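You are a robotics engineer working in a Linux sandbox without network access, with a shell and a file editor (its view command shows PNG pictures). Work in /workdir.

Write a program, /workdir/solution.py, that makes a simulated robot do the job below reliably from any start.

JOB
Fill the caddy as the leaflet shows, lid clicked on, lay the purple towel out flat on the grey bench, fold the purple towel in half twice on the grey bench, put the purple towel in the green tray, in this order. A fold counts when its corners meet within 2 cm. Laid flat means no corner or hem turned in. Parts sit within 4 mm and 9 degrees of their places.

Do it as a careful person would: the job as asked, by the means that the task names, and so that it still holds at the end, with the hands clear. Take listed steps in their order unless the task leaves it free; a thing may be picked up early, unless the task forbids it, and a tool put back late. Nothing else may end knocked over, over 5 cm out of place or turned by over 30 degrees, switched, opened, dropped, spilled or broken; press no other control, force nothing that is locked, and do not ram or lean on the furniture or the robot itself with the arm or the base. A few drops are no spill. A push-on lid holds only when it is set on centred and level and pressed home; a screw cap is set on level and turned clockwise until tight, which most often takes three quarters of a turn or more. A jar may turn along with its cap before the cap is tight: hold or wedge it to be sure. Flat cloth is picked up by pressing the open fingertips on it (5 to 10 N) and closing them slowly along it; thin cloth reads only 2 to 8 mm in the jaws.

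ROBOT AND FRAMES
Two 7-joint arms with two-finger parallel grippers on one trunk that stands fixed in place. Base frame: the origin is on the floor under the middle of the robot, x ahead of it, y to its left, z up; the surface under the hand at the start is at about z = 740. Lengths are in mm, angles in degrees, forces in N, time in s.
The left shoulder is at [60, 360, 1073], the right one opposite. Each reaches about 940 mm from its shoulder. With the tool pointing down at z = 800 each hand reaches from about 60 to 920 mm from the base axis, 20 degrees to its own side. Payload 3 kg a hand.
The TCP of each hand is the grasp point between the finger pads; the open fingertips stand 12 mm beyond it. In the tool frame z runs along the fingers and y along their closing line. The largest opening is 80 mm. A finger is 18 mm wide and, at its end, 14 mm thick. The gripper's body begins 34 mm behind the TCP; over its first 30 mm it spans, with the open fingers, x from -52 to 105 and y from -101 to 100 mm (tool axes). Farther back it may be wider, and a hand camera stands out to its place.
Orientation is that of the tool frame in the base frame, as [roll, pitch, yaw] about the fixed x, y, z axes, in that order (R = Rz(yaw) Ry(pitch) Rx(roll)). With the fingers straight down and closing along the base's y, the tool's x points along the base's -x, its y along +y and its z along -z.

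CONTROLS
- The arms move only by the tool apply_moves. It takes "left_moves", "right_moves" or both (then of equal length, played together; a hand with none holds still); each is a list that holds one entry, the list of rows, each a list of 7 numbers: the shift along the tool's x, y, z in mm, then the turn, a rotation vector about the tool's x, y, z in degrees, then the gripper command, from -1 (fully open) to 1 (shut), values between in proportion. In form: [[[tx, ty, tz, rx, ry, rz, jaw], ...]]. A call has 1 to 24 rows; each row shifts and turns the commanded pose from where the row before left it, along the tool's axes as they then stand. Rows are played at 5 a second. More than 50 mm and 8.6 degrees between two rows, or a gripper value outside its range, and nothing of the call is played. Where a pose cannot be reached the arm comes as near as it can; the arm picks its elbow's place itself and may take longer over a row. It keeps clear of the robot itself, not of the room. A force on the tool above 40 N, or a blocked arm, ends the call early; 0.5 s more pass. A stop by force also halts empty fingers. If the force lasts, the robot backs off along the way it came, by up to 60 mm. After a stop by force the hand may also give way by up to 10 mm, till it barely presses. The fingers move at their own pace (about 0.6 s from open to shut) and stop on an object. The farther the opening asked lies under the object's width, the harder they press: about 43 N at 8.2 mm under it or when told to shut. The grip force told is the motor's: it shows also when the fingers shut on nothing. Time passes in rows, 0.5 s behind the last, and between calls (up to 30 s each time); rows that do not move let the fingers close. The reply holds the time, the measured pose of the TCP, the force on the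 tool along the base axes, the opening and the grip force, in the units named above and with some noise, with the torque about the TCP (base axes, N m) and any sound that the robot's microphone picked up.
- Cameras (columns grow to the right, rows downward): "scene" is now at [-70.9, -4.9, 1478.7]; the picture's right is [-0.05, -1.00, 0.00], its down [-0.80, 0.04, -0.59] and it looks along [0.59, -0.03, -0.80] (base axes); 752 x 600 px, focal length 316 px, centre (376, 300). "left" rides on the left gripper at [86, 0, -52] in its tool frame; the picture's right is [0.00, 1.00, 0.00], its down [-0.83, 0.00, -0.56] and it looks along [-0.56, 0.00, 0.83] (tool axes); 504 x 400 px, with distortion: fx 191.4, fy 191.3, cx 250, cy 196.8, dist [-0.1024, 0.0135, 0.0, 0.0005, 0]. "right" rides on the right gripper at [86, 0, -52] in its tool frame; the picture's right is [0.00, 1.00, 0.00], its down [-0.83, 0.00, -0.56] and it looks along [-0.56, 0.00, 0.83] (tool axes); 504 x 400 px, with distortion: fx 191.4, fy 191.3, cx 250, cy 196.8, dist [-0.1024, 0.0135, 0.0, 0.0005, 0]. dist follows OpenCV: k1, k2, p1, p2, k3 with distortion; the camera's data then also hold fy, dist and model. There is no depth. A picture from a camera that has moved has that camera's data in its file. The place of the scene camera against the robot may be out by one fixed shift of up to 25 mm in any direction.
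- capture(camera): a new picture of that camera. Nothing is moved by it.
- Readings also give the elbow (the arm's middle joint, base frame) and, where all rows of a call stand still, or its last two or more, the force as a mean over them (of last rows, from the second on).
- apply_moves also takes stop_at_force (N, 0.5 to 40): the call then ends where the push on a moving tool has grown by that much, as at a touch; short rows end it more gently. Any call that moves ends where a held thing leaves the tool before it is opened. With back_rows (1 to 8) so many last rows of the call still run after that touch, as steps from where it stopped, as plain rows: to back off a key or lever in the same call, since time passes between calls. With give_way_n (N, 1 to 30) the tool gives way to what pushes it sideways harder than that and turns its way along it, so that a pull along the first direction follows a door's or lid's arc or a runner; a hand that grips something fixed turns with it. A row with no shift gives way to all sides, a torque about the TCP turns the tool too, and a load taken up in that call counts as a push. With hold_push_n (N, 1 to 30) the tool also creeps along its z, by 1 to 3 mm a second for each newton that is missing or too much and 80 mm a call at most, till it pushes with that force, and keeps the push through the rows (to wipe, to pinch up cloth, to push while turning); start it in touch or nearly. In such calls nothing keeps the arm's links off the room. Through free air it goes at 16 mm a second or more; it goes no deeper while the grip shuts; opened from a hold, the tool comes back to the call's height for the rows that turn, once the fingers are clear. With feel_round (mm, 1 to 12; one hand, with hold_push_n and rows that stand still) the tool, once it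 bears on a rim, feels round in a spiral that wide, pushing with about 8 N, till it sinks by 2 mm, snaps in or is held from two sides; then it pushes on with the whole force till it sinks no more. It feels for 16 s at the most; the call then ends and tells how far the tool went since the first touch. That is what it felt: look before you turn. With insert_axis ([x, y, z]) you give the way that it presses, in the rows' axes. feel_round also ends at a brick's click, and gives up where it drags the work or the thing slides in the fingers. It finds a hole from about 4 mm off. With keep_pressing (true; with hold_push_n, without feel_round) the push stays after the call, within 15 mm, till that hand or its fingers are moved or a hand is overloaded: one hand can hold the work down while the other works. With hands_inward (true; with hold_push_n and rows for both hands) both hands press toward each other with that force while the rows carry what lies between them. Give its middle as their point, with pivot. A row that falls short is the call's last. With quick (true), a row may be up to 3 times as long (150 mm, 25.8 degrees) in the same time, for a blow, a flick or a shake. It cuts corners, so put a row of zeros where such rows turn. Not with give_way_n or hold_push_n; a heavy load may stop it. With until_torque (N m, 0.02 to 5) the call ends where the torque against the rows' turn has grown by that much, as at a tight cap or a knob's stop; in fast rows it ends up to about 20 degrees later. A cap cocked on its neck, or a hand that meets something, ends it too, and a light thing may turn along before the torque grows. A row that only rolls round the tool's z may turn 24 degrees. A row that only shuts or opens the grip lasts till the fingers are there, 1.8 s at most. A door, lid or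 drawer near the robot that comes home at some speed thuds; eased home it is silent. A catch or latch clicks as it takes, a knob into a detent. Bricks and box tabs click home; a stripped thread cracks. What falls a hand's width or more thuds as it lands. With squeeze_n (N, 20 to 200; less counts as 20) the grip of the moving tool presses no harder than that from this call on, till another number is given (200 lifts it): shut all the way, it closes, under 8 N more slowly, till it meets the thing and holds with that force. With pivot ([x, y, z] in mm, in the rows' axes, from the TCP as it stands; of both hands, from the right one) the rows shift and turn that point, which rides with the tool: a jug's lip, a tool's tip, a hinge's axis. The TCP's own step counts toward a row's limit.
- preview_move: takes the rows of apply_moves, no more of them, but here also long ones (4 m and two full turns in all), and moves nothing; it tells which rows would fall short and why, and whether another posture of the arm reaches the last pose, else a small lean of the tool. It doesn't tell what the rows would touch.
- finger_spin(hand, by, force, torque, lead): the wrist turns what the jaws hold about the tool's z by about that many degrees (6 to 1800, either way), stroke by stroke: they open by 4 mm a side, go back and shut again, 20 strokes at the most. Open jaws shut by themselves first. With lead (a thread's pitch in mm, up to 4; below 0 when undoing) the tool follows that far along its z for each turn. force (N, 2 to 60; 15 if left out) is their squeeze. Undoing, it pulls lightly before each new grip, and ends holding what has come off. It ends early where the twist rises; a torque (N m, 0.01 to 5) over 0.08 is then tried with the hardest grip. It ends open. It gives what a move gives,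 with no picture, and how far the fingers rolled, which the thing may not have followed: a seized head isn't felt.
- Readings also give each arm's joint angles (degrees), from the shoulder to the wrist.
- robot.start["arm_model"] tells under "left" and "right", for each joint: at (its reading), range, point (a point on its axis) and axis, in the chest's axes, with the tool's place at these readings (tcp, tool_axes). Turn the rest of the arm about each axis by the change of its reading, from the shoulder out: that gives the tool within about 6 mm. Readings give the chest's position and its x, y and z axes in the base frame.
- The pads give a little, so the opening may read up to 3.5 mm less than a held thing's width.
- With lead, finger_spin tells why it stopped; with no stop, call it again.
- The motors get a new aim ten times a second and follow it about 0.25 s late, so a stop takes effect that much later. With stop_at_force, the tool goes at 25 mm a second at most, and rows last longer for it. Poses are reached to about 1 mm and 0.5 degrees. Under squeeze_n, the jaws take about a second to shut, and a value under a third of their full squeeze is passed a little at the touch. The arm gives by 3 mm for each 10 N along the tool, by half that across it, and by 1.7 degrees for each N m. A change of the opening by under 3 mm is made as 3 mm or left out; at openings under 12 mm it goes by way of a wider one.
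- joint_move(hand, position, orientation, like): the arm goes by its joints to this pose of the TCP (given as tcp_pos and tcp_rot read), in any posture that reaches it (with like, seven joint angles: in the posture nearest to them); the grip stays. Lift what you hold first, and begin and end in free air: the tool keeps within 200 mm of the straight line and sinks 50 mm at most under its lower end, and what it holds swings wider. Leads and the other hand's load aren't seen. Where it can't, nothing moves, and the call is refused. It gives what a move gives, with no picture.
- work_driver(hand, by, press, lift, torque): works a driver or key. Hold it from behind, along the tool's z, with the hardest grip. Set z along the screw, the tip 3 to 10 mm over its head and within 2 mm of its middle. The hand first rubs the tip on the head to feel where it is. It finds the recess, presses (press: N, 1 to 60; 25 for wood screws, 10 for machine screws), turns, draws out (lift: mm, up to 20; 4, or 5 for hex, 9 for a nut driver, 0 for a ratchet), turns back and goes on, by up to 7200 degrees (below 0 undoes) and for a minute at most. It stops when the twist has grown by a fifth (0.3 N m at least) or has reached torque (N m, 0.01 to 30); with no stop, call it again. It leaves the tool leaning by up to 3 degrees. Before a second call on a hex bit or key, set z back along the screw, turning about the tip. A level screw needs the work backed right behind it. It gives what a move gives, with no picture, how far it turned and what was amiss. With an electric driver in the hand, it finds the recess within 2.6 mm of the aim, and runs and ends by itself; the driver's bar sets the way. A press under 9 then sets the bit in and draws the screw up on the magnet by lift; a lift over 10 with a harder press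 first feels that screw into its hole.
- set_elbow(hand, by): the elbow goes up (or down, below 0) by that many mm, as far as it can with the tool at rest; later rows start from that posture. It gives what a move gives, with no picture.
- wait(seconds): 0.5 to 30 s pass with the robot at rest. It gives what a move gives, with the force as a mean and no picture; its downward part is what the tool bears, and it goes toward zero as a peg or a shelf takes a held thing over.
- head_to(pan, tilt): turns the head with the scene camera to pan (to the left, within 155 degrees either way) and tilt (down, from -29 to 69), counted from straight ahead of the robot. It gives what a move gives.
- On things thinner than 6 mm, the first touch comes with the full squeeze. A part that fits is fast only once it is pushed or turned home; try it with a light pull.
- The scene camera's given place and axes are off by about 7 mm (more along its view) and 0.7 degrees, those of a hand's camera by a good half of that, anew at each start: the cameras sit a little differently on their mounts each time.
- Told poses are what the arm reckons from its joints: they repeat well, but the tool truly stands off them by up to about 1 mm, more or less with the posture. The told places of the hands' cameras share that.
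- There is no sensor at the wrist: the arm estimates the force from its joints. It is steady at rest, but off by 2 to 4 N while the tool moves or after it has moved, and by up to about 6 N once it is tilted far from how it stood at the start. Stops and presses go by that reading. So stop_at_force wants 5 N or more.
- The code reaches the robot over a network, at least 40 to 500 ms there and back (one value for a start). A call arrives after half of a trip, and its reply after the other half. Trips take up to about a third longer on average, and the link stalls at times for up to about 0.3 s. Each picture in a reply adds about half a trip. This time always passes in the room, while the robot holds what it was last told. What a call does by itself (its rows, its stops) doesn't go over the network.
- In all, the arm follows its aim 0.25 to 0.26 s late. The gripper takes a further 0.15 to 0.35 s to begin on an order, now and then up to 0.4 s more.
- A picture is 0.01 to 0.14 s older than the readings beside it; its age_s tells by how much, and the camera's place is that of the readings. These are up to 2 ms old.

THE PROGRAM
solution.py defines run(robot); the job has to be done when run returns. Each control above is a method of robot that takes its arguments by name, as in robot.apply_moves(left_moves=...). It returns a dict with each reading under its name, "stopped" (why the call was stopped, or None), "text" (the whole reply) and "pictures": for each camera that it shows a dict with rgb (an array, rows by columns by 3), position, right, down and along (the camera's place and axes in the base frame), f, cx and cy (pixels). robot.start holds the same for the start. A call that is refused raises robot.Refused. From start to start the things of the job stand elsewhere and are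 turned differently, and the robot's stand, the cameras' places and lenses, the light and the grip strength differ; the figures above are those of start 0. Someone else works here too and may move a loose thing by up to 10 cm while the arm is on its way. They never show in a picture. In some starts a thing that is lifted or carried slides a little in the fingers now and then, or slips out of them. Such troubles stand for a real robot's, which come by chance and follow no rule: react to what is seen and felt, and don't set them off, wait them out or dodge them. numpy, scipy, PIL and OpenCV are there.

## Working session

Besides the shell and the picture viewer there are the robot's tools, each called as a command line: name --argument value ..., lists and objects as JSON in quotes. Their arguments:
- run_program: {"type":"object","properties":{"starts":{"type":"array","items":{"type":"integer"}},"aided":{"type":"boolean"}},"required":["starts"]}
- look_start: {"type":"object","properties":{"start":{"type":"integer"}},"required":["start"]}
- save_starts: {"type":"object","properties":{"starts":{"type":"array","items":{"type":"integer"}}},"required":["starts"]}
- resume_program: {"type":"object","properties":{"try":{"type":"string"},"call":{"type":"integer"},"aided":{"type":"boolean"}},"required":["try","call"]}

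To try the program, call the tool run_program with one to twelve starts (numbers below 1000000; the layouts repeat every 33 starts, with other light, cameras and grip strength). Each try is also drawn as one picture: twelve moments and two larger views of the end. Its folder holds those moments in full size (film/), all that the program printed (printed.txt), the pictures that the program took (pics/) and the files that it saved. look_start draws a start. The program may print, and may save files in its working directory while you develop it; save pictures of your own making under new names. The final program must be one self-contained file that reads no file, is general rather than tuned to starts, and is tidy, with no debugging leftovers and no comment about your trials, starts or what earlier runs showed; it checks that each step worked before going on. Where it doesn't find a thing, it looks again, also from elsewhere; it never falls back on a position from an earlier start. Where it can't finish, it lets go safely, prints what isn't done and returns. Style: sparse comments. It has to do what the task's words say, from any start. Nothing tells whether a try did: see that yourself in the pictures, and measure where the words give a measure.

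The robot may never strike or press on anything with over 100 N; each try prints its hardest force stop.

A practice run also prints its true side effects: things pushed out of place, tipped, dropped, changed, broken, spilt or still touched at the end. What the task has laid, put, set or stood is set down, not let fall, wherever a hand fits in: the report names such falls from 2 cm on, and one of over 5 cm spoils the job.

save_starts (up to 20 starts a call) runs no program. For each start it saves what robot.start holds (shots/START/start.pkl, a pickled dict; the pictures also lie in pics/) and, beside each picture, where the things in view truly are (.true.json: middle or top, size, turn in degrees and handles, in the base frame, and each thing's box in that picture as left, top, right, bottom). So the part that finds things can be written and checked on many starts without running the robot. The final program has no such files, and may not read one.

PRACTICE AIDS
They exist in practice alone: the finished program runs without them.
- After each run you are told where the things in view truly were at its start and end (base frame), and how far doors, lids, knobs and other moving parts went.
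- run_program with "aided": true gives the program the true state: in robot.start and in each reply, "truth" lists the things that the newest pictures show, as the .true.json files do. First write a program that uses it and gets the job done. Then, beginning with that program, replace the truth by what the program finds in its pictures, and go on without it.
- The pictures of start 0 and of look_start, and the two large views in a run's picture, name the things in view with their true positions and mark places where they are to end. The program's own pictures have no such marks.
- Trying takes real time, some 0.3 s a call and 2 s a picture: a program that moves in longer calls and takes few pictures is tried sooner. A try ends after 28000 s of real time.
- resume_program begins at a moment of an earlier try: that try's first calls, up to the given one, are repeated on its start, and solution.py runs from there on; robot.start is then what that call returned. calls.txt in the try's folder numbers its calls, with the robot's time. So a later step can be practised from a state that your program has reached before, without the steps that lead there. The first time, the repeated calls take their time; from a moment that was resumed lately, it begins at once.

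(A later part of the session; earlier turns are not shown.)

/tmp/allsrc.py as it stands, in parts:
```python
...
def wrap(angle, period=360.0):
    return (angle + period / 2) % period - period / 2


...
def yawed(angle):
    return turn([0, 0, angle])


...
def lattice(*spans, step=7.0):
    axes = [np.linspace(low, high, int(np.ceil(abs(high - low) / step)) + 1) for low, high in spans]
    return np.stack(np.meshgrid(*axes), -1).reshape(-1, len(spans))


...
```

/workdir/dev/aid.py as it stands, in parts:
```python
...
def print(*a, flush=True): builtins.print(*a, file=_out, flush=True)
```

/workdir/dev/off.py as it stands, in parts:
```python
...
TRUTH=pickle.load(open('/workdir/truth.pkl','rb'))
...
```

```bash
cd /workdir; ls runs | tail -5; ls runs/035_start6; for d in runs/035*; do echo == $d; grep -hE '>>|STOP|!' $d/out.txt | cut -c1-220; done; cat tab.py
```

```text
034_start211
035_start11
035_start20
035_start3
035_start6
calls.txt
film
film.png
log.pkl
out.txt
pics
printed.txt
solution.py
== runs/035_start11
>> MOUNT #13 [-3.11, 2.91, 3.52, -0.21, 0.22, -0.03] [607.9, -302.9, 748.0]
>> SEE #16 size [239. 248.] yaw 26.5 blunt 53 area 0.50 | [[510, 10, 743], [607, -78, 746], [440, -159, 743], [376, 96, 743]] err [-1. -1.] [-2. -4.] 0.48 782.0
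>> SEE #31 size [325. 281.] yaw -0.9 blunt 14 area 0.99 | [[640, 120, 745], [640, -158, 746], [322, -155, 743], [327, 112, 743]] err [0. 0.] [-1. -2.] 0.95 759.0
>> SEE #46 size [329. 282.] yaw -0.9 blunt 16 area 1.00 | [[639, 119, 745], [640, -158, 746], [317, -158, 743], [327, 114, 743]] err [ 1. -1.] [-1. -2.] 0.96 761.0
>> SEE #61 size [327. 282.] yaw -0.8 blunt 14 area 1.00 | [[640, 121, 745], [642, -155, 746], [322, -155, 743], [326, 115, 743]] err [-0. -3.] [-1. -3.] 0.95 759.0
>> SEE #78 size [327. 283.] yaw -1.1 blunt 14 area 0.99 | [[639, 119, 745], [642, -158, 746], [321, -156, 743], [329, 114, 743]] err [ 1. -2.] [-0. -3.] 0.97 761.0
>> SEE #93 size [328. 282.] yaw -0.8 blunt 14 area 1.00 | [[639, 119, 745], [639, -158, 746], [319, -157, 743], [326, 114, 743]] err [ 1. -2.] [-0. -3.] 0.96 761.0
#100 spread apply {'hold_push_n': 7} t=301.1 STOP | l p[353.6, 91.8, 757.5] f[1, 0, 0] gap 6.1 gf 4 q[46, 21, -2, 154, 7, 5, -51] e225 | r p[343.0, -139.3, 756.9] f[0, 1, 4] gap 4.2 gf 39 q[39, 19, -1, 160, 1, 1, -56] e-
   ! stopped in row 14 (left hand): the held thing left the tool
>> SEE #109 size [326. 282.] yaw -0.7 blunt 14 area 0.99 | [[639, 121, 745], [641, -156, 746], [322, -155, 743], [327, 114, 743]] err [ 1. -1.] [ 0. -3.] 0.95 760.0
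>> SEE #124 size [330. 283.] yaw -1.4 blunt 15 area 1.00 | [[640, 116, 745], [638, -162, 746], [314, -156, 743], [328, 114, 743]] err [ 1. -0.] [-2. -4.] 0.98 760.0
#131 spread apply {'hold_push_n': 7} t=396.5 STOP | l p[354.4, 94.1, 756.8] f[-2, -2, 3] gap 5.9 gf 6 q[55, 22, -7, 153, 24, 7, -65] e208 | r p[336.7, -140.4, 756.5] f[-1, 2, 2] gap 7.3 gf 2 q[44, 19, -1, 160, 18, 1, -67
   ! stopped in row 14 (right hand): the held thing left the tool
>> SEE #140 size [329. 282.] yaw -0.4 blunt 16 area 1.00 | [[641, 122, 745], [640, -155, 746], [319, -156, 743], [328, 115, 743]] err [ 1. -1.] [-1. -4.] 0.96 761.0
>> TROUBLE the towel could not be laid flat and folded
== runs/035_start20
>> MOUNT #13 [2.33, 2.59, -6.63, 0.51, 0.15, -0.18] [557.8, -252.7, 748.3]
>> SEE #16 size [239. 248.] yaw 26.7 blunt 52 area 0.50 | [[460, 60, 743], [557, -28, 746], [390, -109, 743], [325, 146, 743]] err [ 0. -1.] [-1. -3.] 0.48 782.0
>> SEE #33 size [329. 280.] yaw 1.3 blunt 13 area 1.00 | [[597, 165, 743], [594, -113, 743], [283, -119, 743], [270, 149, 743]] err [ 0. -3.] [ 1. -3.] 0.97 756.0
>> SEE #48 size [329. 280.] yaw -2.9 blunt 11 area 1.01 | [[608, 152, 743], [592, -125, 743], [279, -111, 743], [282, 159, 743]] err [1. 1.] [-0. -2.] 0.98 756.0
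>> LOWER #59 328 [[325.0, 168.0], [323.0, -112.0]] [[333, 166, 743], [330, -111, 749], [523, -117, 866], [517, 153, 854]]
>> SEE #65 size [172. 290.] yaw 1.2 blunt 17 area 0.54 | STRIP right [ -6. -13.] left [-21. -21.] 0.52 760.0
>> FAIL fold_along Slip() [60.2, 0.0]
>> SEE #80 size [173. 272.] yaw 0.3 blunt 15 area 0.49 | STRIP right [ -6. -13.] left [-28. -14.] 0.47 767.0
>> SEE #91 size [182. 178.] yaw 0.1 blunt 14 area 0.33 | PACK A0 B[ -5. -10.] C[ -3. -31.] D[ 13. -14.] z[53.  3.  7. 49.] spread 31 0.27 793.0
>> TRAY [253. 214.] (array([ 3., -2.]), 0.3)
#95 draw_in apply  t=220.0 STOP | l p[472.9, 183.9, 938.8] f[0, 0, -2] gap 70.4 gf 0 q[-71, 18, 92, 139, -12, 52, 34] e422 real 497
   ! stopped in row 7 (right hand): the force on the tool passed its limit at 61 N (the readings are from after the stop) (hand on the other arm)
>> MOVED
>> FAIL draw_in Slip() [70.4, 40.1]
#97 recover apply  t=221.2 STOP | l p[471.4, 185.5, 951.8] f[0, 1, 1] gap 45.2 gf 0 q[-76, 17, 97, 138, -12, 54, 34] e418 real 499
   ! stopped in row 1 (right hand): the force on the tool passed its limit at 40 N (the readings are from after the stop)
>> SEE #107 size [175. 160.] yaw -0.5 blunt 11 area 0.28 | PACK A0 B[ -5. -10.] C[ -3. -31.] D[ 13. -14.] z[53.  3.  7. 49.] spread 31 0.27 793.0
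>> TRAY [253. 213.] (array([ 3., -1.]), 0.2)
>> TRAY [253. 212.] (array([ 2., -1.]), 0.3)
>> SEE #122 size [170. 151.] yaw 37.0 blunt 12 area 0.27 | PACK A0 B[3. 4.] C[ -1. -24.] D[  9. -11.] z[28.  7. 12.  8.] spread 29 0.26 785.0
>> TRAY [253. 212.] (array([ 2., -1.]), 0.3)
== runs/035_start3
>> MOUNT #13 [0.83, 0.87, -7.81, 0.03, -0.32, -0.35] [558.1, -353.4, 748.3]
>> SEE #16 size [238. 249.] yaw 26.2 blunt 52 area 0.50 | [[460, -40, 743], [557, -128, 746], [390, -209, 743], [326, 46, 743]] err [ 0. -0.] [-1. -3.] 0.48 782.0
   ! heard: thud, thud
>> SEE #33 size [324. 280.] yaw -0.6 blunt 25 area 0.93 | [[606, 62, 744], [591, -214, 743], [321, -210, 743], [276, 51, 743]] err [1. 1.] [-16.  -4.] 0.9 760.0
>> SEE #50 size [327. 284.] yaw -5.6 blunt 32 area 0.95 | [[604, 40, 744], [534, -209, 743], [311, -203, 743], [275, 63, 743]] err [1. 1.] [-29. -12.] 0.9 760.0
#59 spread apply {'hold_push_n': 7} t=150.9 STOP | l p[303.3, 47.3, 756.8] f[-1, -1, 2] gap 5.7 gf 7 q[60, 21, -4, 153, 16, 5, -45] e197 | r p[307.1, -194.5, 757.4] f[-1, 0, 4] gap 15.4 gf 21 q[-64, -38, 122, 160, 94, 31
   ! stopped in row 14 (left hand): the held thing left the tool
>> SEE #70 size [319. 281.] yaw -2.9 blunt 30 area 0.94 | [[598, 51, 744], [576, -224, 743], [328, -198, 743], [277, 64, 743]] err [1. 1.] [-30. -17.] 0.91 762.0
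>> FAIL see_towel Trouble('the right hand cannot get to a place to look from') [55.0, 54.6]
>> TROUBLE the right hand cannot get to a place to look from
== runs/035_start6
>> MOUNT #13 [-0.88, 8.95, 1.98, 0.11, -0.4, -0.02] [558.5, -252.8, 747.8]
>> SEE #16 size [238. 247.] yaw 26.3 blunt 52 area 0.50 | [[460, 60, 743], [557, -28, 746], [390, -109, 743], [326, 146, 743]] err [ 1. -0.] [-1. -2.] 0.48 782.0
#26 spread apply  t=59.4 STOP | l p[307.5, 142.1, 769.4] f[1, -4, -1] gap 4.0 gf 27 q[42, 14, -1, 166, -1, 0, -48] e255 | r p[304.5, -89.9, 769.7] f[2, 5, -2] gap 3.8 gf 40 q[23, 18, 15, 157, -44, 8, -8] e-273 real 116
   ! stopped in row 24 (right hand): the force on the tool passed its limit at 60 N (the readings are from after the stop)
>> FAIL spread Slip() [4.0, 3.8]
>> SEE #35 size [335. 279.] yaw 1.4 blunt 15 area 1.00 | [[594, 169, 744], [587, -109, 745], [268, -115, 743], [258, 151, 743]] err [ 1. -4.] [-2. -3.] 0.96 753.0
#42 spread apply {'hold_push_n': 7} t=91.5 STOP | l p[285.5, 132.2, 757.1] f[0, -1, 2] gap 6.2 gf 2 q[46, 17, -1, 166, -4, -4, -33] e238 | r p[290.7, -96.0, 756.9] f[-1, 0, 2] gap 5.6 gf 7 q[50, 18, 0, 162, 2, 0, -44] e-
   ! stopped in row 14 (left hand): the held thing left the tool
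>> SEE #53 size [326. 280.] yaw -1.7 blunt 12 area 0.99 | [[601, 162, 743], [585, -115, 744], [276, -107, 743], [275, 165, 743]] err [ 3. -2.] [1. 1.] 0.96 758.0
   ! the right forearm leant on something, up to 8 N
>> LOWER #64 320 [[317.0, 169.0], [315.0, -109.0]] [[321, 170, 743], [320, -107, 746], [516, -110, 866], [510, 166, 852]]
>> SEE #70 size [159. 303.] yaw 1.0 blunt 14 area 0.50 | STRIP right [ 13. -12.] left [ 15. -19.] 0.49 779.0
>> SEE #81 size [161. 162.] yaw 0.9 blunt 12 area 0.28 | PACK A0 B[  6. -12.] C[ 9. 12.] D[17. -7.] z[57.  3.  9. 51.] spread 24 0.25 797.0
>> TRAY [250. 210.] (array([1., 2.]), 0.1)
#85 draw_in apply  t=192.0 STOP | l p[464.3, 198.5, 937.7] f[-1, 0, 0] gap 69.8 gf 0 q[-77, 21, 96, 141, -17, 52, 37] e446 real 443
   ! stopped in row 7 (right hand): the force on the tool passed its limit at 51 N (the readings are from after the stop) (hand on the other arm)
>> MOVED
>> FAIL draw_in Slip() [69.8, 40.3]
>> SEE #99 size [154. 156.] yaw 0.4 blunt 16 area 0.26 | PACK A0 B[  6. -12.] C[ 9. 12.] D[17. -7.] z[57.  3.  9. 51.] spread 24 0.25 797.0
>> TRAY [250. 210.] (array([1., 2.]), 0.2)
>> TRAY [250. 210.] (array([1., 2.]), 0.3)
>> SEE #114 size [156. 151.] yaw -24.4 blunt 13 area 0.25 | PACK A0 B[  8. -20.] C[10.  2.] D[ 16. -16.] z[56.  9. 10. 55.] spread 23 0.25 797.0
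>> TRAY [251. 210.] (array([1., 2.]), 0.4)
import json,pickle,numpy as np
T={}
for s in range(33):
    T[s]={}
    for c in ('scene','left','right'):
        for t in json.load(open(f'shots/{s}/pics/000_{c}.true.json'))['things']:
            T[s].setdefault(t['name']+('_top' if 'top' in t else ''),t)
pickle.dump(T,open('truth.pkl','wb'))
def f(s,n):
    t=T[s].get(n)
    if not t: return ' '*15
    c=t.get('centre',t.get('top'))
    return '%4d,%4d,%4d '%(c[0],c[1],t.get('yaw',0))
for group in (['wooden caddy','caddy work board','hand cream jar','cream jar lid','nail oil bottle','dusting brush','sanding block','cuticle stick'],['grey bench_top','purple towel','green tray','caddy leaflet','pink t-shirt']):
    print('   ',''.join(n[:14].ljust(15) for n in group))
    for s in range(33):
        print('%2d'%s,''.join(f(s,n) for n in group), T[s]['grey bench_top']['top'][2] if 'purple towel' in group else '')
print(set(k for s in T for k in T[s]))
for n in T[0]:
    print(n,set(tuple(T[s][n].get('size',())) for s in T if n in T[s]))
```

View /workdir/pics/a.png

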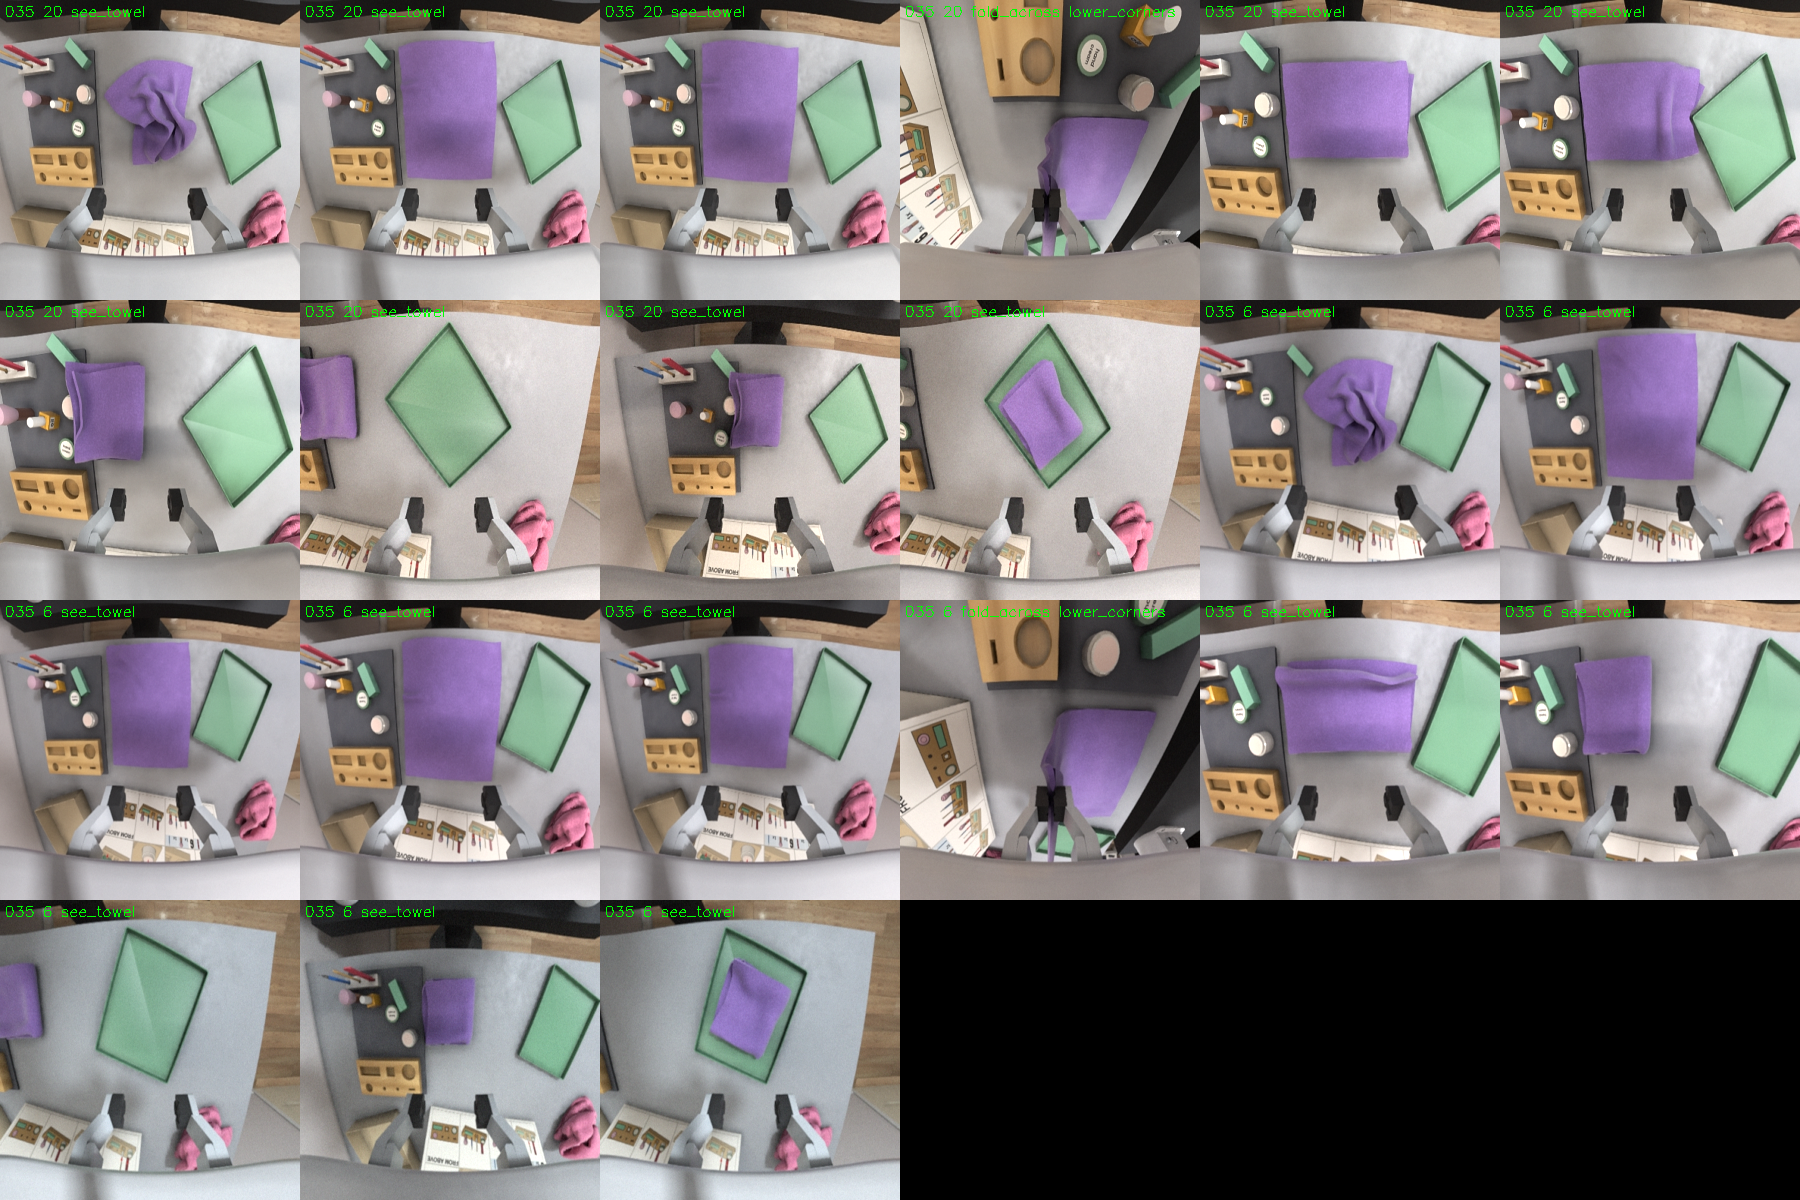

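```bash
cd /workdir; ls runs/035_start6/film runs/035_start6/pics | head -60; grep -E '^#(7[0-9]|8[01]) ' runs/035_start6/out.txt | cut -c1-200; for r in 029 030 031; do for d in runs/${r}_*; do echo == $d; sed -n '/^def run/,$p' $d/solution.py | tail -22; grep -E 'TOWEL|OFFS|VAR' $d/out.txt; done; done | cut -c1-220 | tail -60; python3 tab.py | tail -16 | cut -c1-200
```

```text
runs/035_start6/film:
00_0s.png
01_19s.png
02_35s.png
03_54s.png
04_72s.png
05_91s.png
06_104s.png
07_128s.png
08_159s.png
09_187s.png
10_209s.png
11_249s.png

runs/035_start6/pics:
000_left.json
000_left.png
000_right.json
000_right.png
000_scene.json
000_scene.png
003_right.json
003_right.png
006_right.json
006_right.png
008_right.json
008_right.png
011_right.json
011_right.png
014_right.json
014_right.png
016_right.json
016_right.png
020_right.json
020_right.png
027_right.json
027_right.png
044_right.json
044_right.png
046_right.json
046_right.png
053_right.json
053_right.png
068_right.json
068_right.png
070_right.json
070_right.png
077_right.json
077_right.png
085_right.json
085_right.png
092_right.json
092_right.png
095_right.json
095_right.png
105_right.json
105_right.png
107_left.json
107_left.png
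111_left.json
#71 fold_along apply  t=163.7  | r p[461.1, 26.8, 921.3] f[-2, 0, -1] gap 59.5 gf 0 q[56, 22, -17, 112, 21, 66, 28] e-216 real 368
#72 fold_along apply  t=165.7  | r p[394.2, 143.2, 855.9] f[0, 2, -1] gap 59.5 gf 0 q[74, 30, -18, 111, 8, 46, 51] e-149 real 371
#74 fold_along apply  t=167.7  | r p[394.2, 143.4, 761.0] f[-2, 2, 0] gap 59.5 gf 0 q[72, 41, -15, 109, 11, 37, 50] e-112 real 374
#75 fold_along apply {'hold_push_n': 8} t=173.0  | r p[395.5, 113.9, 760.0] f[1, 5, 8] gap 7.5 gf 37 q[71, 39, -15, 114, 11, 33, 48] e-121 real 394
#76 fold_along apply  t=174.3  | r p[394.3, 111.1, 787.3] f[-1, 0, -1] gap 6.4 gf 33 q[71, 35, -16, 116, 10, 35, 49] e-134 real 399
#77 fold_along apply  t=177.7  | r p[396.8, -68.9, 787.8] f[-1, 0, 0] gap 6.4 gf 33 q[74, 26, -27, 134, -8, 41, 54] e-172 real 413
#78 fold_along apply  t=179.9  | r p[396.9, -73.5, 837.6] f[0, 2, -1] gap 40.3 gf 0 q[69, 13, -26, 144, -4, 32, 45] e-240 real 423
#79 see_towel apply  t=181.3  | l p[430.3, 339.9, 1040.8] f[0, 0, 0] gap 59.8 gf 0 q[10, -30, -7, 152, -4, 57, 6] e384 real 425
#80 see_towel apply  t=183.2  | r p[458.3, 16.2, 919.5] f[-1, 0, 0] gap 40.3 gf 0 q[57, 20, -19, 114, 21, 64, 27] e-220 real 428
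TOWEL down1 #3 [[328, 178, 743], [327, -98, 744], [372, -104, 775], [361, 167, 763]] 0.5 788.0 spread 285
TOWEL fold1 #7 [[328, 178, 743], [326, -98, 743], [336, -104, 747], [334, 170, 749]] 0.51 765.0 spread 282
TOWEL fold2 #13 [[325, -99, 762], [325, -98, 743], [329, -104, 745], [320, -111, 755]] 0.27 773.0 spread 14
OFFS fold2 [[-4, -5], [-4, -6], [0, 0], [-9, 7]] spread 14
== runs/030_start211
def run(robot):
    rig = Rig(robot); L, R = rig.left, rig.right; k = RUN - 29
    zr, dx, roll, o = [(790, 42, 0, 60), (805, 44, 0, 60), (790, 42, 25, 60)][k]
    print('VAR', zr, dx, roll, o, L.pose.p, R.pose.p)
    try:
        L.opening = R.opening = 0
        c = tw(rig, 'start'); x = c[:2, 0].mean() + dx; mid = c[:2, 1].mean()
        def go(*pts, **kw):
            rig.move({h: [(Pose([x, mid + s * 119 - shift * (1.2 if s > 0 else 0.8), z], turn([0, r, 0]) @ down(-90 * s)), o) for x, z, r, o, shift in pts] for h, s in ((R, -1), (L, 1))}, **kw)
        go((490, 872, 0, 0, 3), (430, 840, roll / 2, 0, 8), (x, zr, roll, 0, 10), mm=20)
        tw(rig, 'down1', 'left')
        go((x, zr, roll, o, 10), (x, zr, roll, o, 10), (x, zr, roll, o, 10), (x, 850, roll, o, 10), (x, 920, 0, o, 10), mm=25)
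        R.move(Pose([430, -340, 1040], down(0)))
        L.move(Pose([x + 90, mid, 930], down(0, 20)))
        c = tw(rig, 'fold1', 'left')
        E = End(rig, c, (0, 3), (1, 2), -80); E.pinch(); n = E.len
        E.go((52, 790), (87, 835), (n / 2, 850, -10), (n - 75, 825, -20), (n - 50, 790, -25), mm=20)
        E.go((n - 50, 790, -25, 40), (n - 50, 790, -25, 40), (n - 45, 840, -10, 40), (n - 50, 900, 0, 40), mm=25)
        E.p = E.p - 60 * E.u; E.done()
    finally:
        save_log()
VAR 805 44 0 60 [529.2 156.3 879.9] [529.  -79.  880.5]
TOWEL start #1 [[328, 177, 743], [332, -98, 744], [529, -95, 865], [518, 176, 853]] 0.64 879.0 spread 338
TOWEL down1 #3 [[328, 177, 743], [331, -98, 744], [374, -104, 790], [363, 167, 778]] 0.48 803.0 spread 285
TOWEL fold1 #7 [[328, 178, 743], [329, -98, 743], [331, -99, 749], [339, 170, 749]] 0.48 768.0 spread 277
TOWEL fold2 #13 [[319, -86, 761], [329, -90, 743], [317, -87, 745], [330, -111, 753]] 0.26 779.0 spread 27
OFFS fold2 [[2, -1], [12, 3], [0, 0], [13, 24]] spread 27
== runs/031_start211
def run(robot):
    rig = Rig(robot); L, R = rig.left, rig.right; k = RUN - 29
    zr, dx, roll, o = [(790, 42, 0, 60), (805, 44, 0, 60), (790, 42, 25, 60)][k]
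    print('VAR', zr, dx, roll, o, L.pose.p, R.pose.p)
    try:
        L.opening = R.opening = 0
        c = tw(rig, 'start'); x = c[:2, 0].mean() + dx; mid = c[:2, 1].mean()
        def go(*pts, **kw):
            rig.move({h: [(Pose([x, mid + s * 119 - shift * (1.2 if s > 0 else 0.8), z], turn([0, r, 0]) @ down(-90 * s)), o) for x, z, r, o, shift in pts] for h, s in ((R, -1), (L, 1))}, **kw)
        go((490, 872, 0, 0, 3), (430, 840, roll / 2, 0, 8), (x, zr, roll, 0, 10), mm=20)
        tw(rig, 'down1', 'left')
        go((x, zr, roll, o, 10), (x, zr, roll, o, 10), (x, zr, roll, o, 10), (x, 850, roll, o, 10), (x, 920, 0, o, 10), mm=25)
        R.move(Pose([430, -340, 1040], down(0)))
        L.move(Pose([x + 90, mid, 930], down(0, 20)))
        c = tw(rig, 'fold1', 'left')
        E = End(rig, c, (0, 3), (1, 2), -80); E.pinch(); n = E.len
        E.go((52, 790), (87, 835), (n / 2, 850, -10), (n - 75, 825, -20), (n - 50, 790, -25), mm=20)
        E.go((n - 50, 790, -25, 40), (n - 50, 790, -25, 40), (n - 45, 840, -10, 40), (n - 50, 900, 0, 40), mm=25)
        E.p = E.p - 60 * E.u; E.done()
    finally:
        save_log()
VAR 790 42 25 60 [529.2 156.3 879.9] [529.  -79.  880.5]
TOWEL start #1 [[328, 177, 743], [332, -98, 744], [529, -95, 865], [518, 176, 853]] 0.64 879.0 spread 338
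TOWEL down1 #3 [[328, 178, 743], [329, -98, 744], [366, -104, 778], [350, 168, 774]] 0.48 790.0 spread 285
TOWEL fold1 #7 [[328, 178, 743], [328, -99, 743], [320, -100, 746], [319, 168, 748]] 0.49 761.0 spread 278
TOWEL fold2 #13 [[326, -96, 763], [327, -99, 743], [316, -102, 746], [316, -109, 755]] 0.27 783.0 spread 16
OFFS fold2 [[10, -6], [11, -3], [0, 0], [0, 7]] spread 16
hand cream jar {(40.0, 40.0, 35.0)}
nail oil bottle {(25.0, 25.0, 66.0)}
sanding block {(70.0, 24.0, 24.0)}
nail file {(18.0, 4.0, 110.0)}
cuticle stick {(5.0, 5.0, 110.0)}
dotting pen {(8.0, 8.0, 111.0)}
dusting brush {(34.0, 34.0, 78.0)}
cream jar lid {(42.0, 42.0, 12.0)}
purple towel {()}
grey bench_top {(1190.0, 790.0)}
green tray_top {(204.0, 244.0)}
caddy leaflet {(420.0, 193.0, 265.0)}
wooden caddy {(210.0, 100.0, 28.0)}
caddy work board {(240.0, 330.0, 30.0)}
green tray {(210.0, 250.0, 18.0)}
pink t-shirt {()}
```

View /workdir/runs/035_start6/film.png

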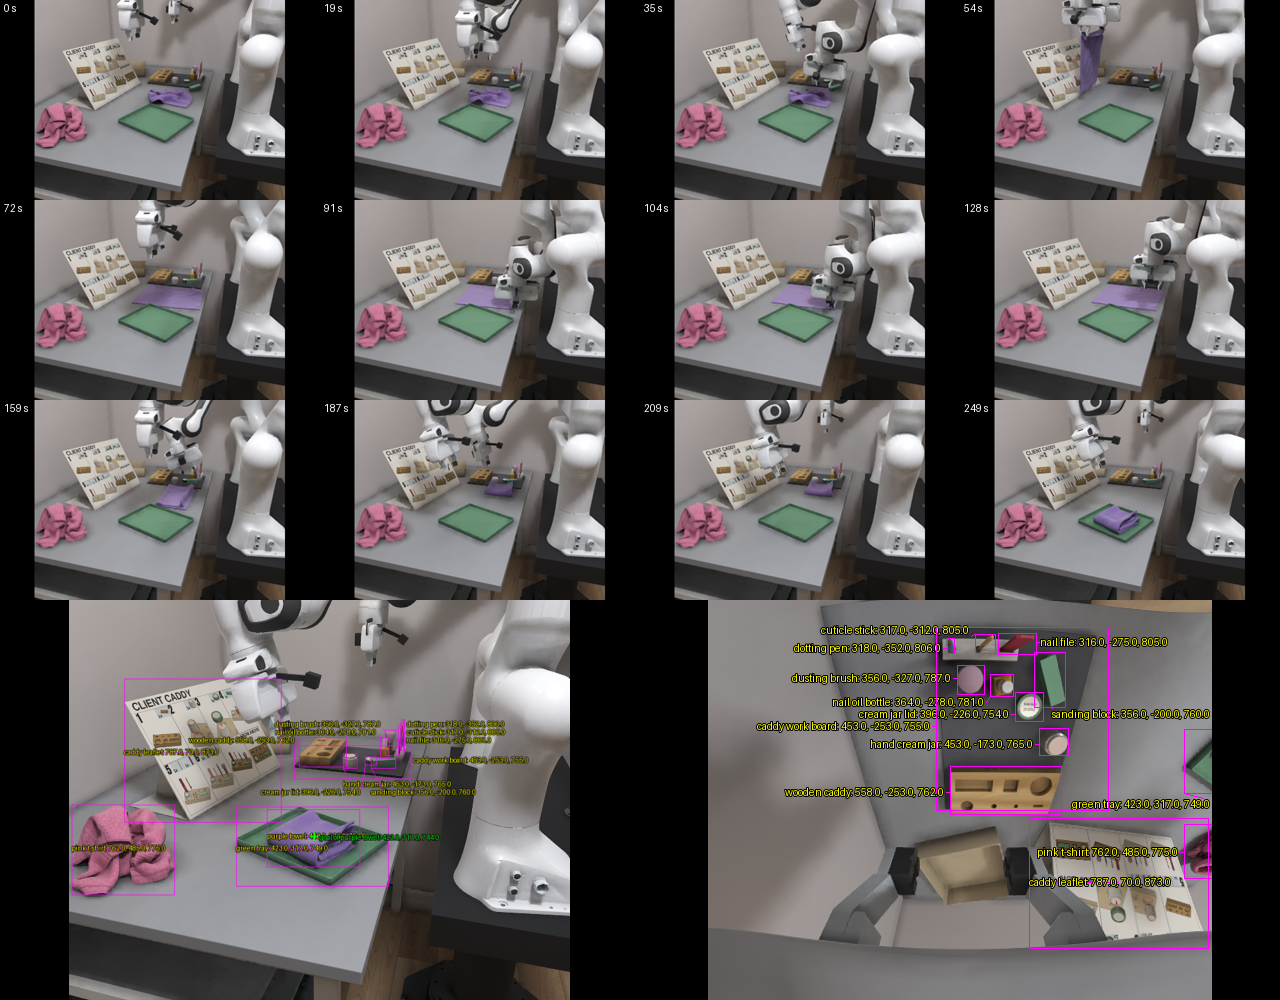

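```bash
cd /workdir; python3 -c "
import cv2,numpy as np
ims=[]
for f,box in (('08_159s',(.45,.35,.8,.65)),('09_187s',(.45,.3,.75,.55)),('11_249s',(.35,.45,.7,.75))):
    im=cv2.imread(f'runs/035_start6/film/{f}.png');h,w=im.shape[:2]
    c=im[int(box[1]*h):int(box[3]*h),int(box[0]*w):int(box[2]*w)]
    ims.append(cv2.resize(c,(520,360),interpolation=cv2.INTER_CUBIC))
print(h,w)
cv2.imwrite('pics/a.png',np.clip(np.hstack(ims)*1.4,0,255).astype(np.uint8))"; cat dev/off.py | head -60
```

```text
400 640
"""offline helpers"""
import glob,pickle,types,sys
src=''.join(open(f).read() for f in sorted(glob.glob('/workdir/src/*.py')))
open('/tmp/allsrc.py','w').write(src); sys.path.insert(0,'/tmp')
from allsrc import *
def pose_of(rd,h): return Pose(rd[h+'_tcp_pos'],Rotation.from_euler('xyz',rd[h+'_tcp_rot'],degrees=True).as_matrix())
def load(d):
    L=pickle.load(open(d+'/log.pkl','rb')); hands={h:types.SimpleNamespace(mount=np.zeros(6),name=h) for h in('left','right')}; out=[]
    for tag,cam,rep,rd in L:
        if cam=='scene': continue
        v=View(rep['pictures'][cam],hands[cam],pose_of(rd,cam),rd[cam+'_finger_gap']); v.tag=tag; v.cam=cam; v.rd=rd; v.truth={t['name']:t for t in rep.get('truth',[]) if 'centre' in t}; out.append(v)
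    return out
def start_views(s):
    st=pickle.load(open('/workdir/shots/%d/start.pkl'%s,'rb'))
    return [View(st['pictures'][h],types.SimpleNamespace(mount=np.zeros(6),name=h),pose_of(st,h),80) for h in('left','right')]
TRUTH=pickle.load(open('/workdir/truth.pkl','rb'))
def runs(p): return sorted(glob.glob('/workdir/runs/%s*'%p),key=lambda s:int(s.split('start')[1]))
def bgr(v): return np.clip(v.rgb[...,::-1],0,255).astype(np.uint8).copy()
def tile(ims,cols,sc=1,name='/workdir/pics/a.png'):
    h=max(i.shape[0] for i in ims); w=max(i.shape[1] for i in ims)
    ims=[cv2.copyMakeBorder(i,0,h-i.shape[0],0,w-i.shape[1],0) for i in ims]
    while len(ims)%cols: ims.append(ims[0]*0)
    im=np.vstack([np.hstack(ims[i:i+cols]) for i in range(0,len(ims),cols)])
    cv2.imwrite(name,cv2.resize(im,None,fx=sc,fy=sc,interpolation=cv2.INTER_AREA if sc<1 else cv2.INTER_CUBIC))
np.set_printoptions(precision=1,suppress=True,linewidth=200)
```

View /workdir/pics/a.png

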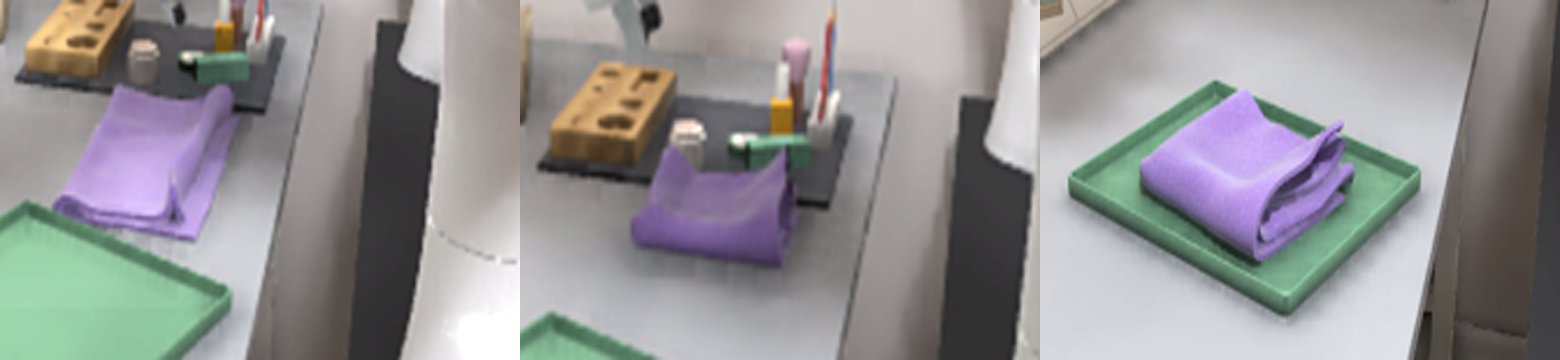

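```bash
cd /workdir/dev; cat > q1.py <<'E'
from off import *
for s in range(33):
    T=TRUTH[s]; c=T['wooden caddy']['centre']; edge=c[1]+120; x0=c[0]-558
    t=T['green tray']; tc=np.array(t['centre'][:2]); ax=yawed(t['yaw'])[:2,:2]
    tb=T.get('green tray_top',t)
    # 210 side along y
    a=yawed(wrap(t['yaw'],90))[:2,:2]
    pts=lattice((-125,125),(-105,105),step=2)@a.T+tc
    prof=[int(pts[np.abs(pts[:,0]-x0-x)<14,1].min(initial=999+edge)-edge) for x in range(340,521,30)]
    l=T.get('caddy leaflet'); lf=''
    if l:
        la=yawed(l['yaw'])[:2,:2]; lp=lattice((-210,210),(-96,96),step=3)@la.T+l['centre'][:2]
        m=(lp[:,1]>edge)&(lp[:,1]<edge+310); lf=int(lp[m,0].min(initial=9999)-x0)
    near=max(T[n]['centre'][1]+r-edge for n,r in (('sanding block',36),('hand cream jar',20),('cream jar lid',21),('nail oil bottle',17),('dusting brush',17)) if n in T)
    print('%2d'%s,'edge %4d'%edge,'tray yaw %3d'%wrap(t['yaw'],90),'min %d'%(pts[:,1].min()-edge),prof,'leaflet',lf,'parts %d'%near)
E
python3 q1.py
```

```text
 0 edge -233 tray yaw   9 min 407 [999, 439, 407, 412, 416, 421, 426] leaflet 679 parts 136
 1 edge -133 tray yaw -13 min 375 [413, 407, 399, 393, 386, 379, 375] leaflet 656 parts -33
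 2 edge -133 tray yaw -22 min 385 [469, 457, 445, 433, 421, 409, 397] leaflet 665 parts -20
 3 edge -233 tray yaw -17 min 322 [371, 361, 352, 343, 334, 324, 322] leaflet 624 parts 74
 4 edge -133 tray yaw  10 min 357 [444, 357, 361, 366, 371, 376, 382] leaflet 700 parts 29
 5 edge -133 tray yaw   5 min 360 [362, 365, 367, 370, 372, 375, 378] leaflet 671 parts -20
 6 edge -133 tray yaw -22 min 305 [365, 353, 341, 328, 316, 305, 322] leaflet 655 parts 65
 7 edge -133 tray yaw -31 min 359 [442, 423, 405, 387, 369, 359, 387] leaflet 641 parts 28
 8 edge -133 tray yaw  -3 min 390 [403, 401, 399, 398, 396, 395, 393] leaflet 671 parts 45
 9 edge -233 tray yaw  -5 min 359 [373, 371, 368, 365, 363, 360, 359] leaflet 673 parts 51
10 edge -133 tray yaw  -9 min 389 [425, 420, 415, 410, 406, 401, 396] leaflet 666 parts -10
11 edge -183 tray yaw -11 min 323 [365, 360, 354, 348, 342, 336, 331] leaflet 670 parts 30
12 edge -133 tray yaw -20 min 382 [457, 446, 435, 424, 413, 403, 392] leaflet 658 parts 98
13 edge -133 tray yaw  17 min 333 [333, 334, 343, 352, 362, 371, 380] leaflet 652 parts -16
14 edge -133 tray yaw  18 min 318 [464, 373, 318, 323, 333, 343, 352] leaflet 708 parts 20
15 edge -183 tray yaw   1 min 376 [376, 377, 377, 378, 379, 379, 380] leaflet 646 parts -20Traceback (most recent call last):
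  File "/workdir/dev/q1.py", line 4, in <module>
    t=T['green tray']; tc=np.array(t['centre'][:2]); ax=yawed(t['yaw'])[:2,:2]
      ~^^^^^^^^^^^^^^
KeyError: 'green tray'
```

```bash
cd /workdir/dev; sed -i "s/^    t=T\['green tray'\]; /    if 'green tray' not in T: print(s, 'no tray', T.get('green tray_top')); continue\n    t=T['green tray']; /" q1.py; python3 q1.py | tail -17
```

```text
16 no tray {'name': 'green tray', 'top': [457.0, 389.0, 744.0], 'size': [204.0, 244.0], 'yaw': -75.0}
17 edge -133 tray yaw -18 min 376 [444, 434, 425, 415, 405, 395, 385] leaflet 668 parts -12
18 edge -133 tray yaw  19 min 328 [418, 331, 328, 339, 349, 359, 369] leaflet 696 parts 14
19 edge -233 tray yaw -22 min 343 [421, 409, 397, 385, 373, 361, 349] leaflet 703 parts -5
20 edge -133 tray yaw  32 min 306 [388, 340, 306, 314, 333, 352, 370] leaflet 713 parts -1
21 edge -133 tray yaw -25 min 349 [428, 414, 400, 386, 371, 358, 349] leaflet 673 parts 48
22 edge -233 tray yaw   2 min 381 [382, 383, 384, 385, 387, 388, 389] leaflet 632 parts -3
23 edge -133 tray yaw   5 min 412 [999, 412, 412, 415, 418, 420, 423] leaflet 661 parts 75
24 edge -133 tray yaw  -2 min 413 [420, 419, 418, 417, 416, 415, 414] leaflet 672 parts -11
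25 edge -133 tray yaw -11 min 362 [402, 396, 390, 384, 378, 372, 367] leaflet 648 parts 95
26 no tray {'name': 'green tray', 'top': [437.0, 401.0, 744.0], 'size': [204.0, 244.0], 'yaw': -81.0}
27 edge -233 tray yaw   1 min 403 [404, 404, 405, 405, 406, 406, 407] leaflet 680 parts -6
28 edge -133 tray yaw  17 min 374 [374, 378, 386, 396, 405, 414, 423] leaflet 654 parts -20
29 edge -183 tray yaw  -2 min 350 [999, 999, 358, 357, 356, 355, 354] leaflet  parts -9
30 edge -233 tray yaw   2 min 358 [999, 999, 358, 359, 360, 361, 362] leaflet 655 parts 19
31 edge -133 tray yaw -12 min 336 [376, 369, 363, 357, 350, 344, 338] leaflet 636 parts -59
32 edge -283 tray yaw  12 min 352 [524, 383, 352, 358, 364, 370, 377] leaflet 721 parts -39
```

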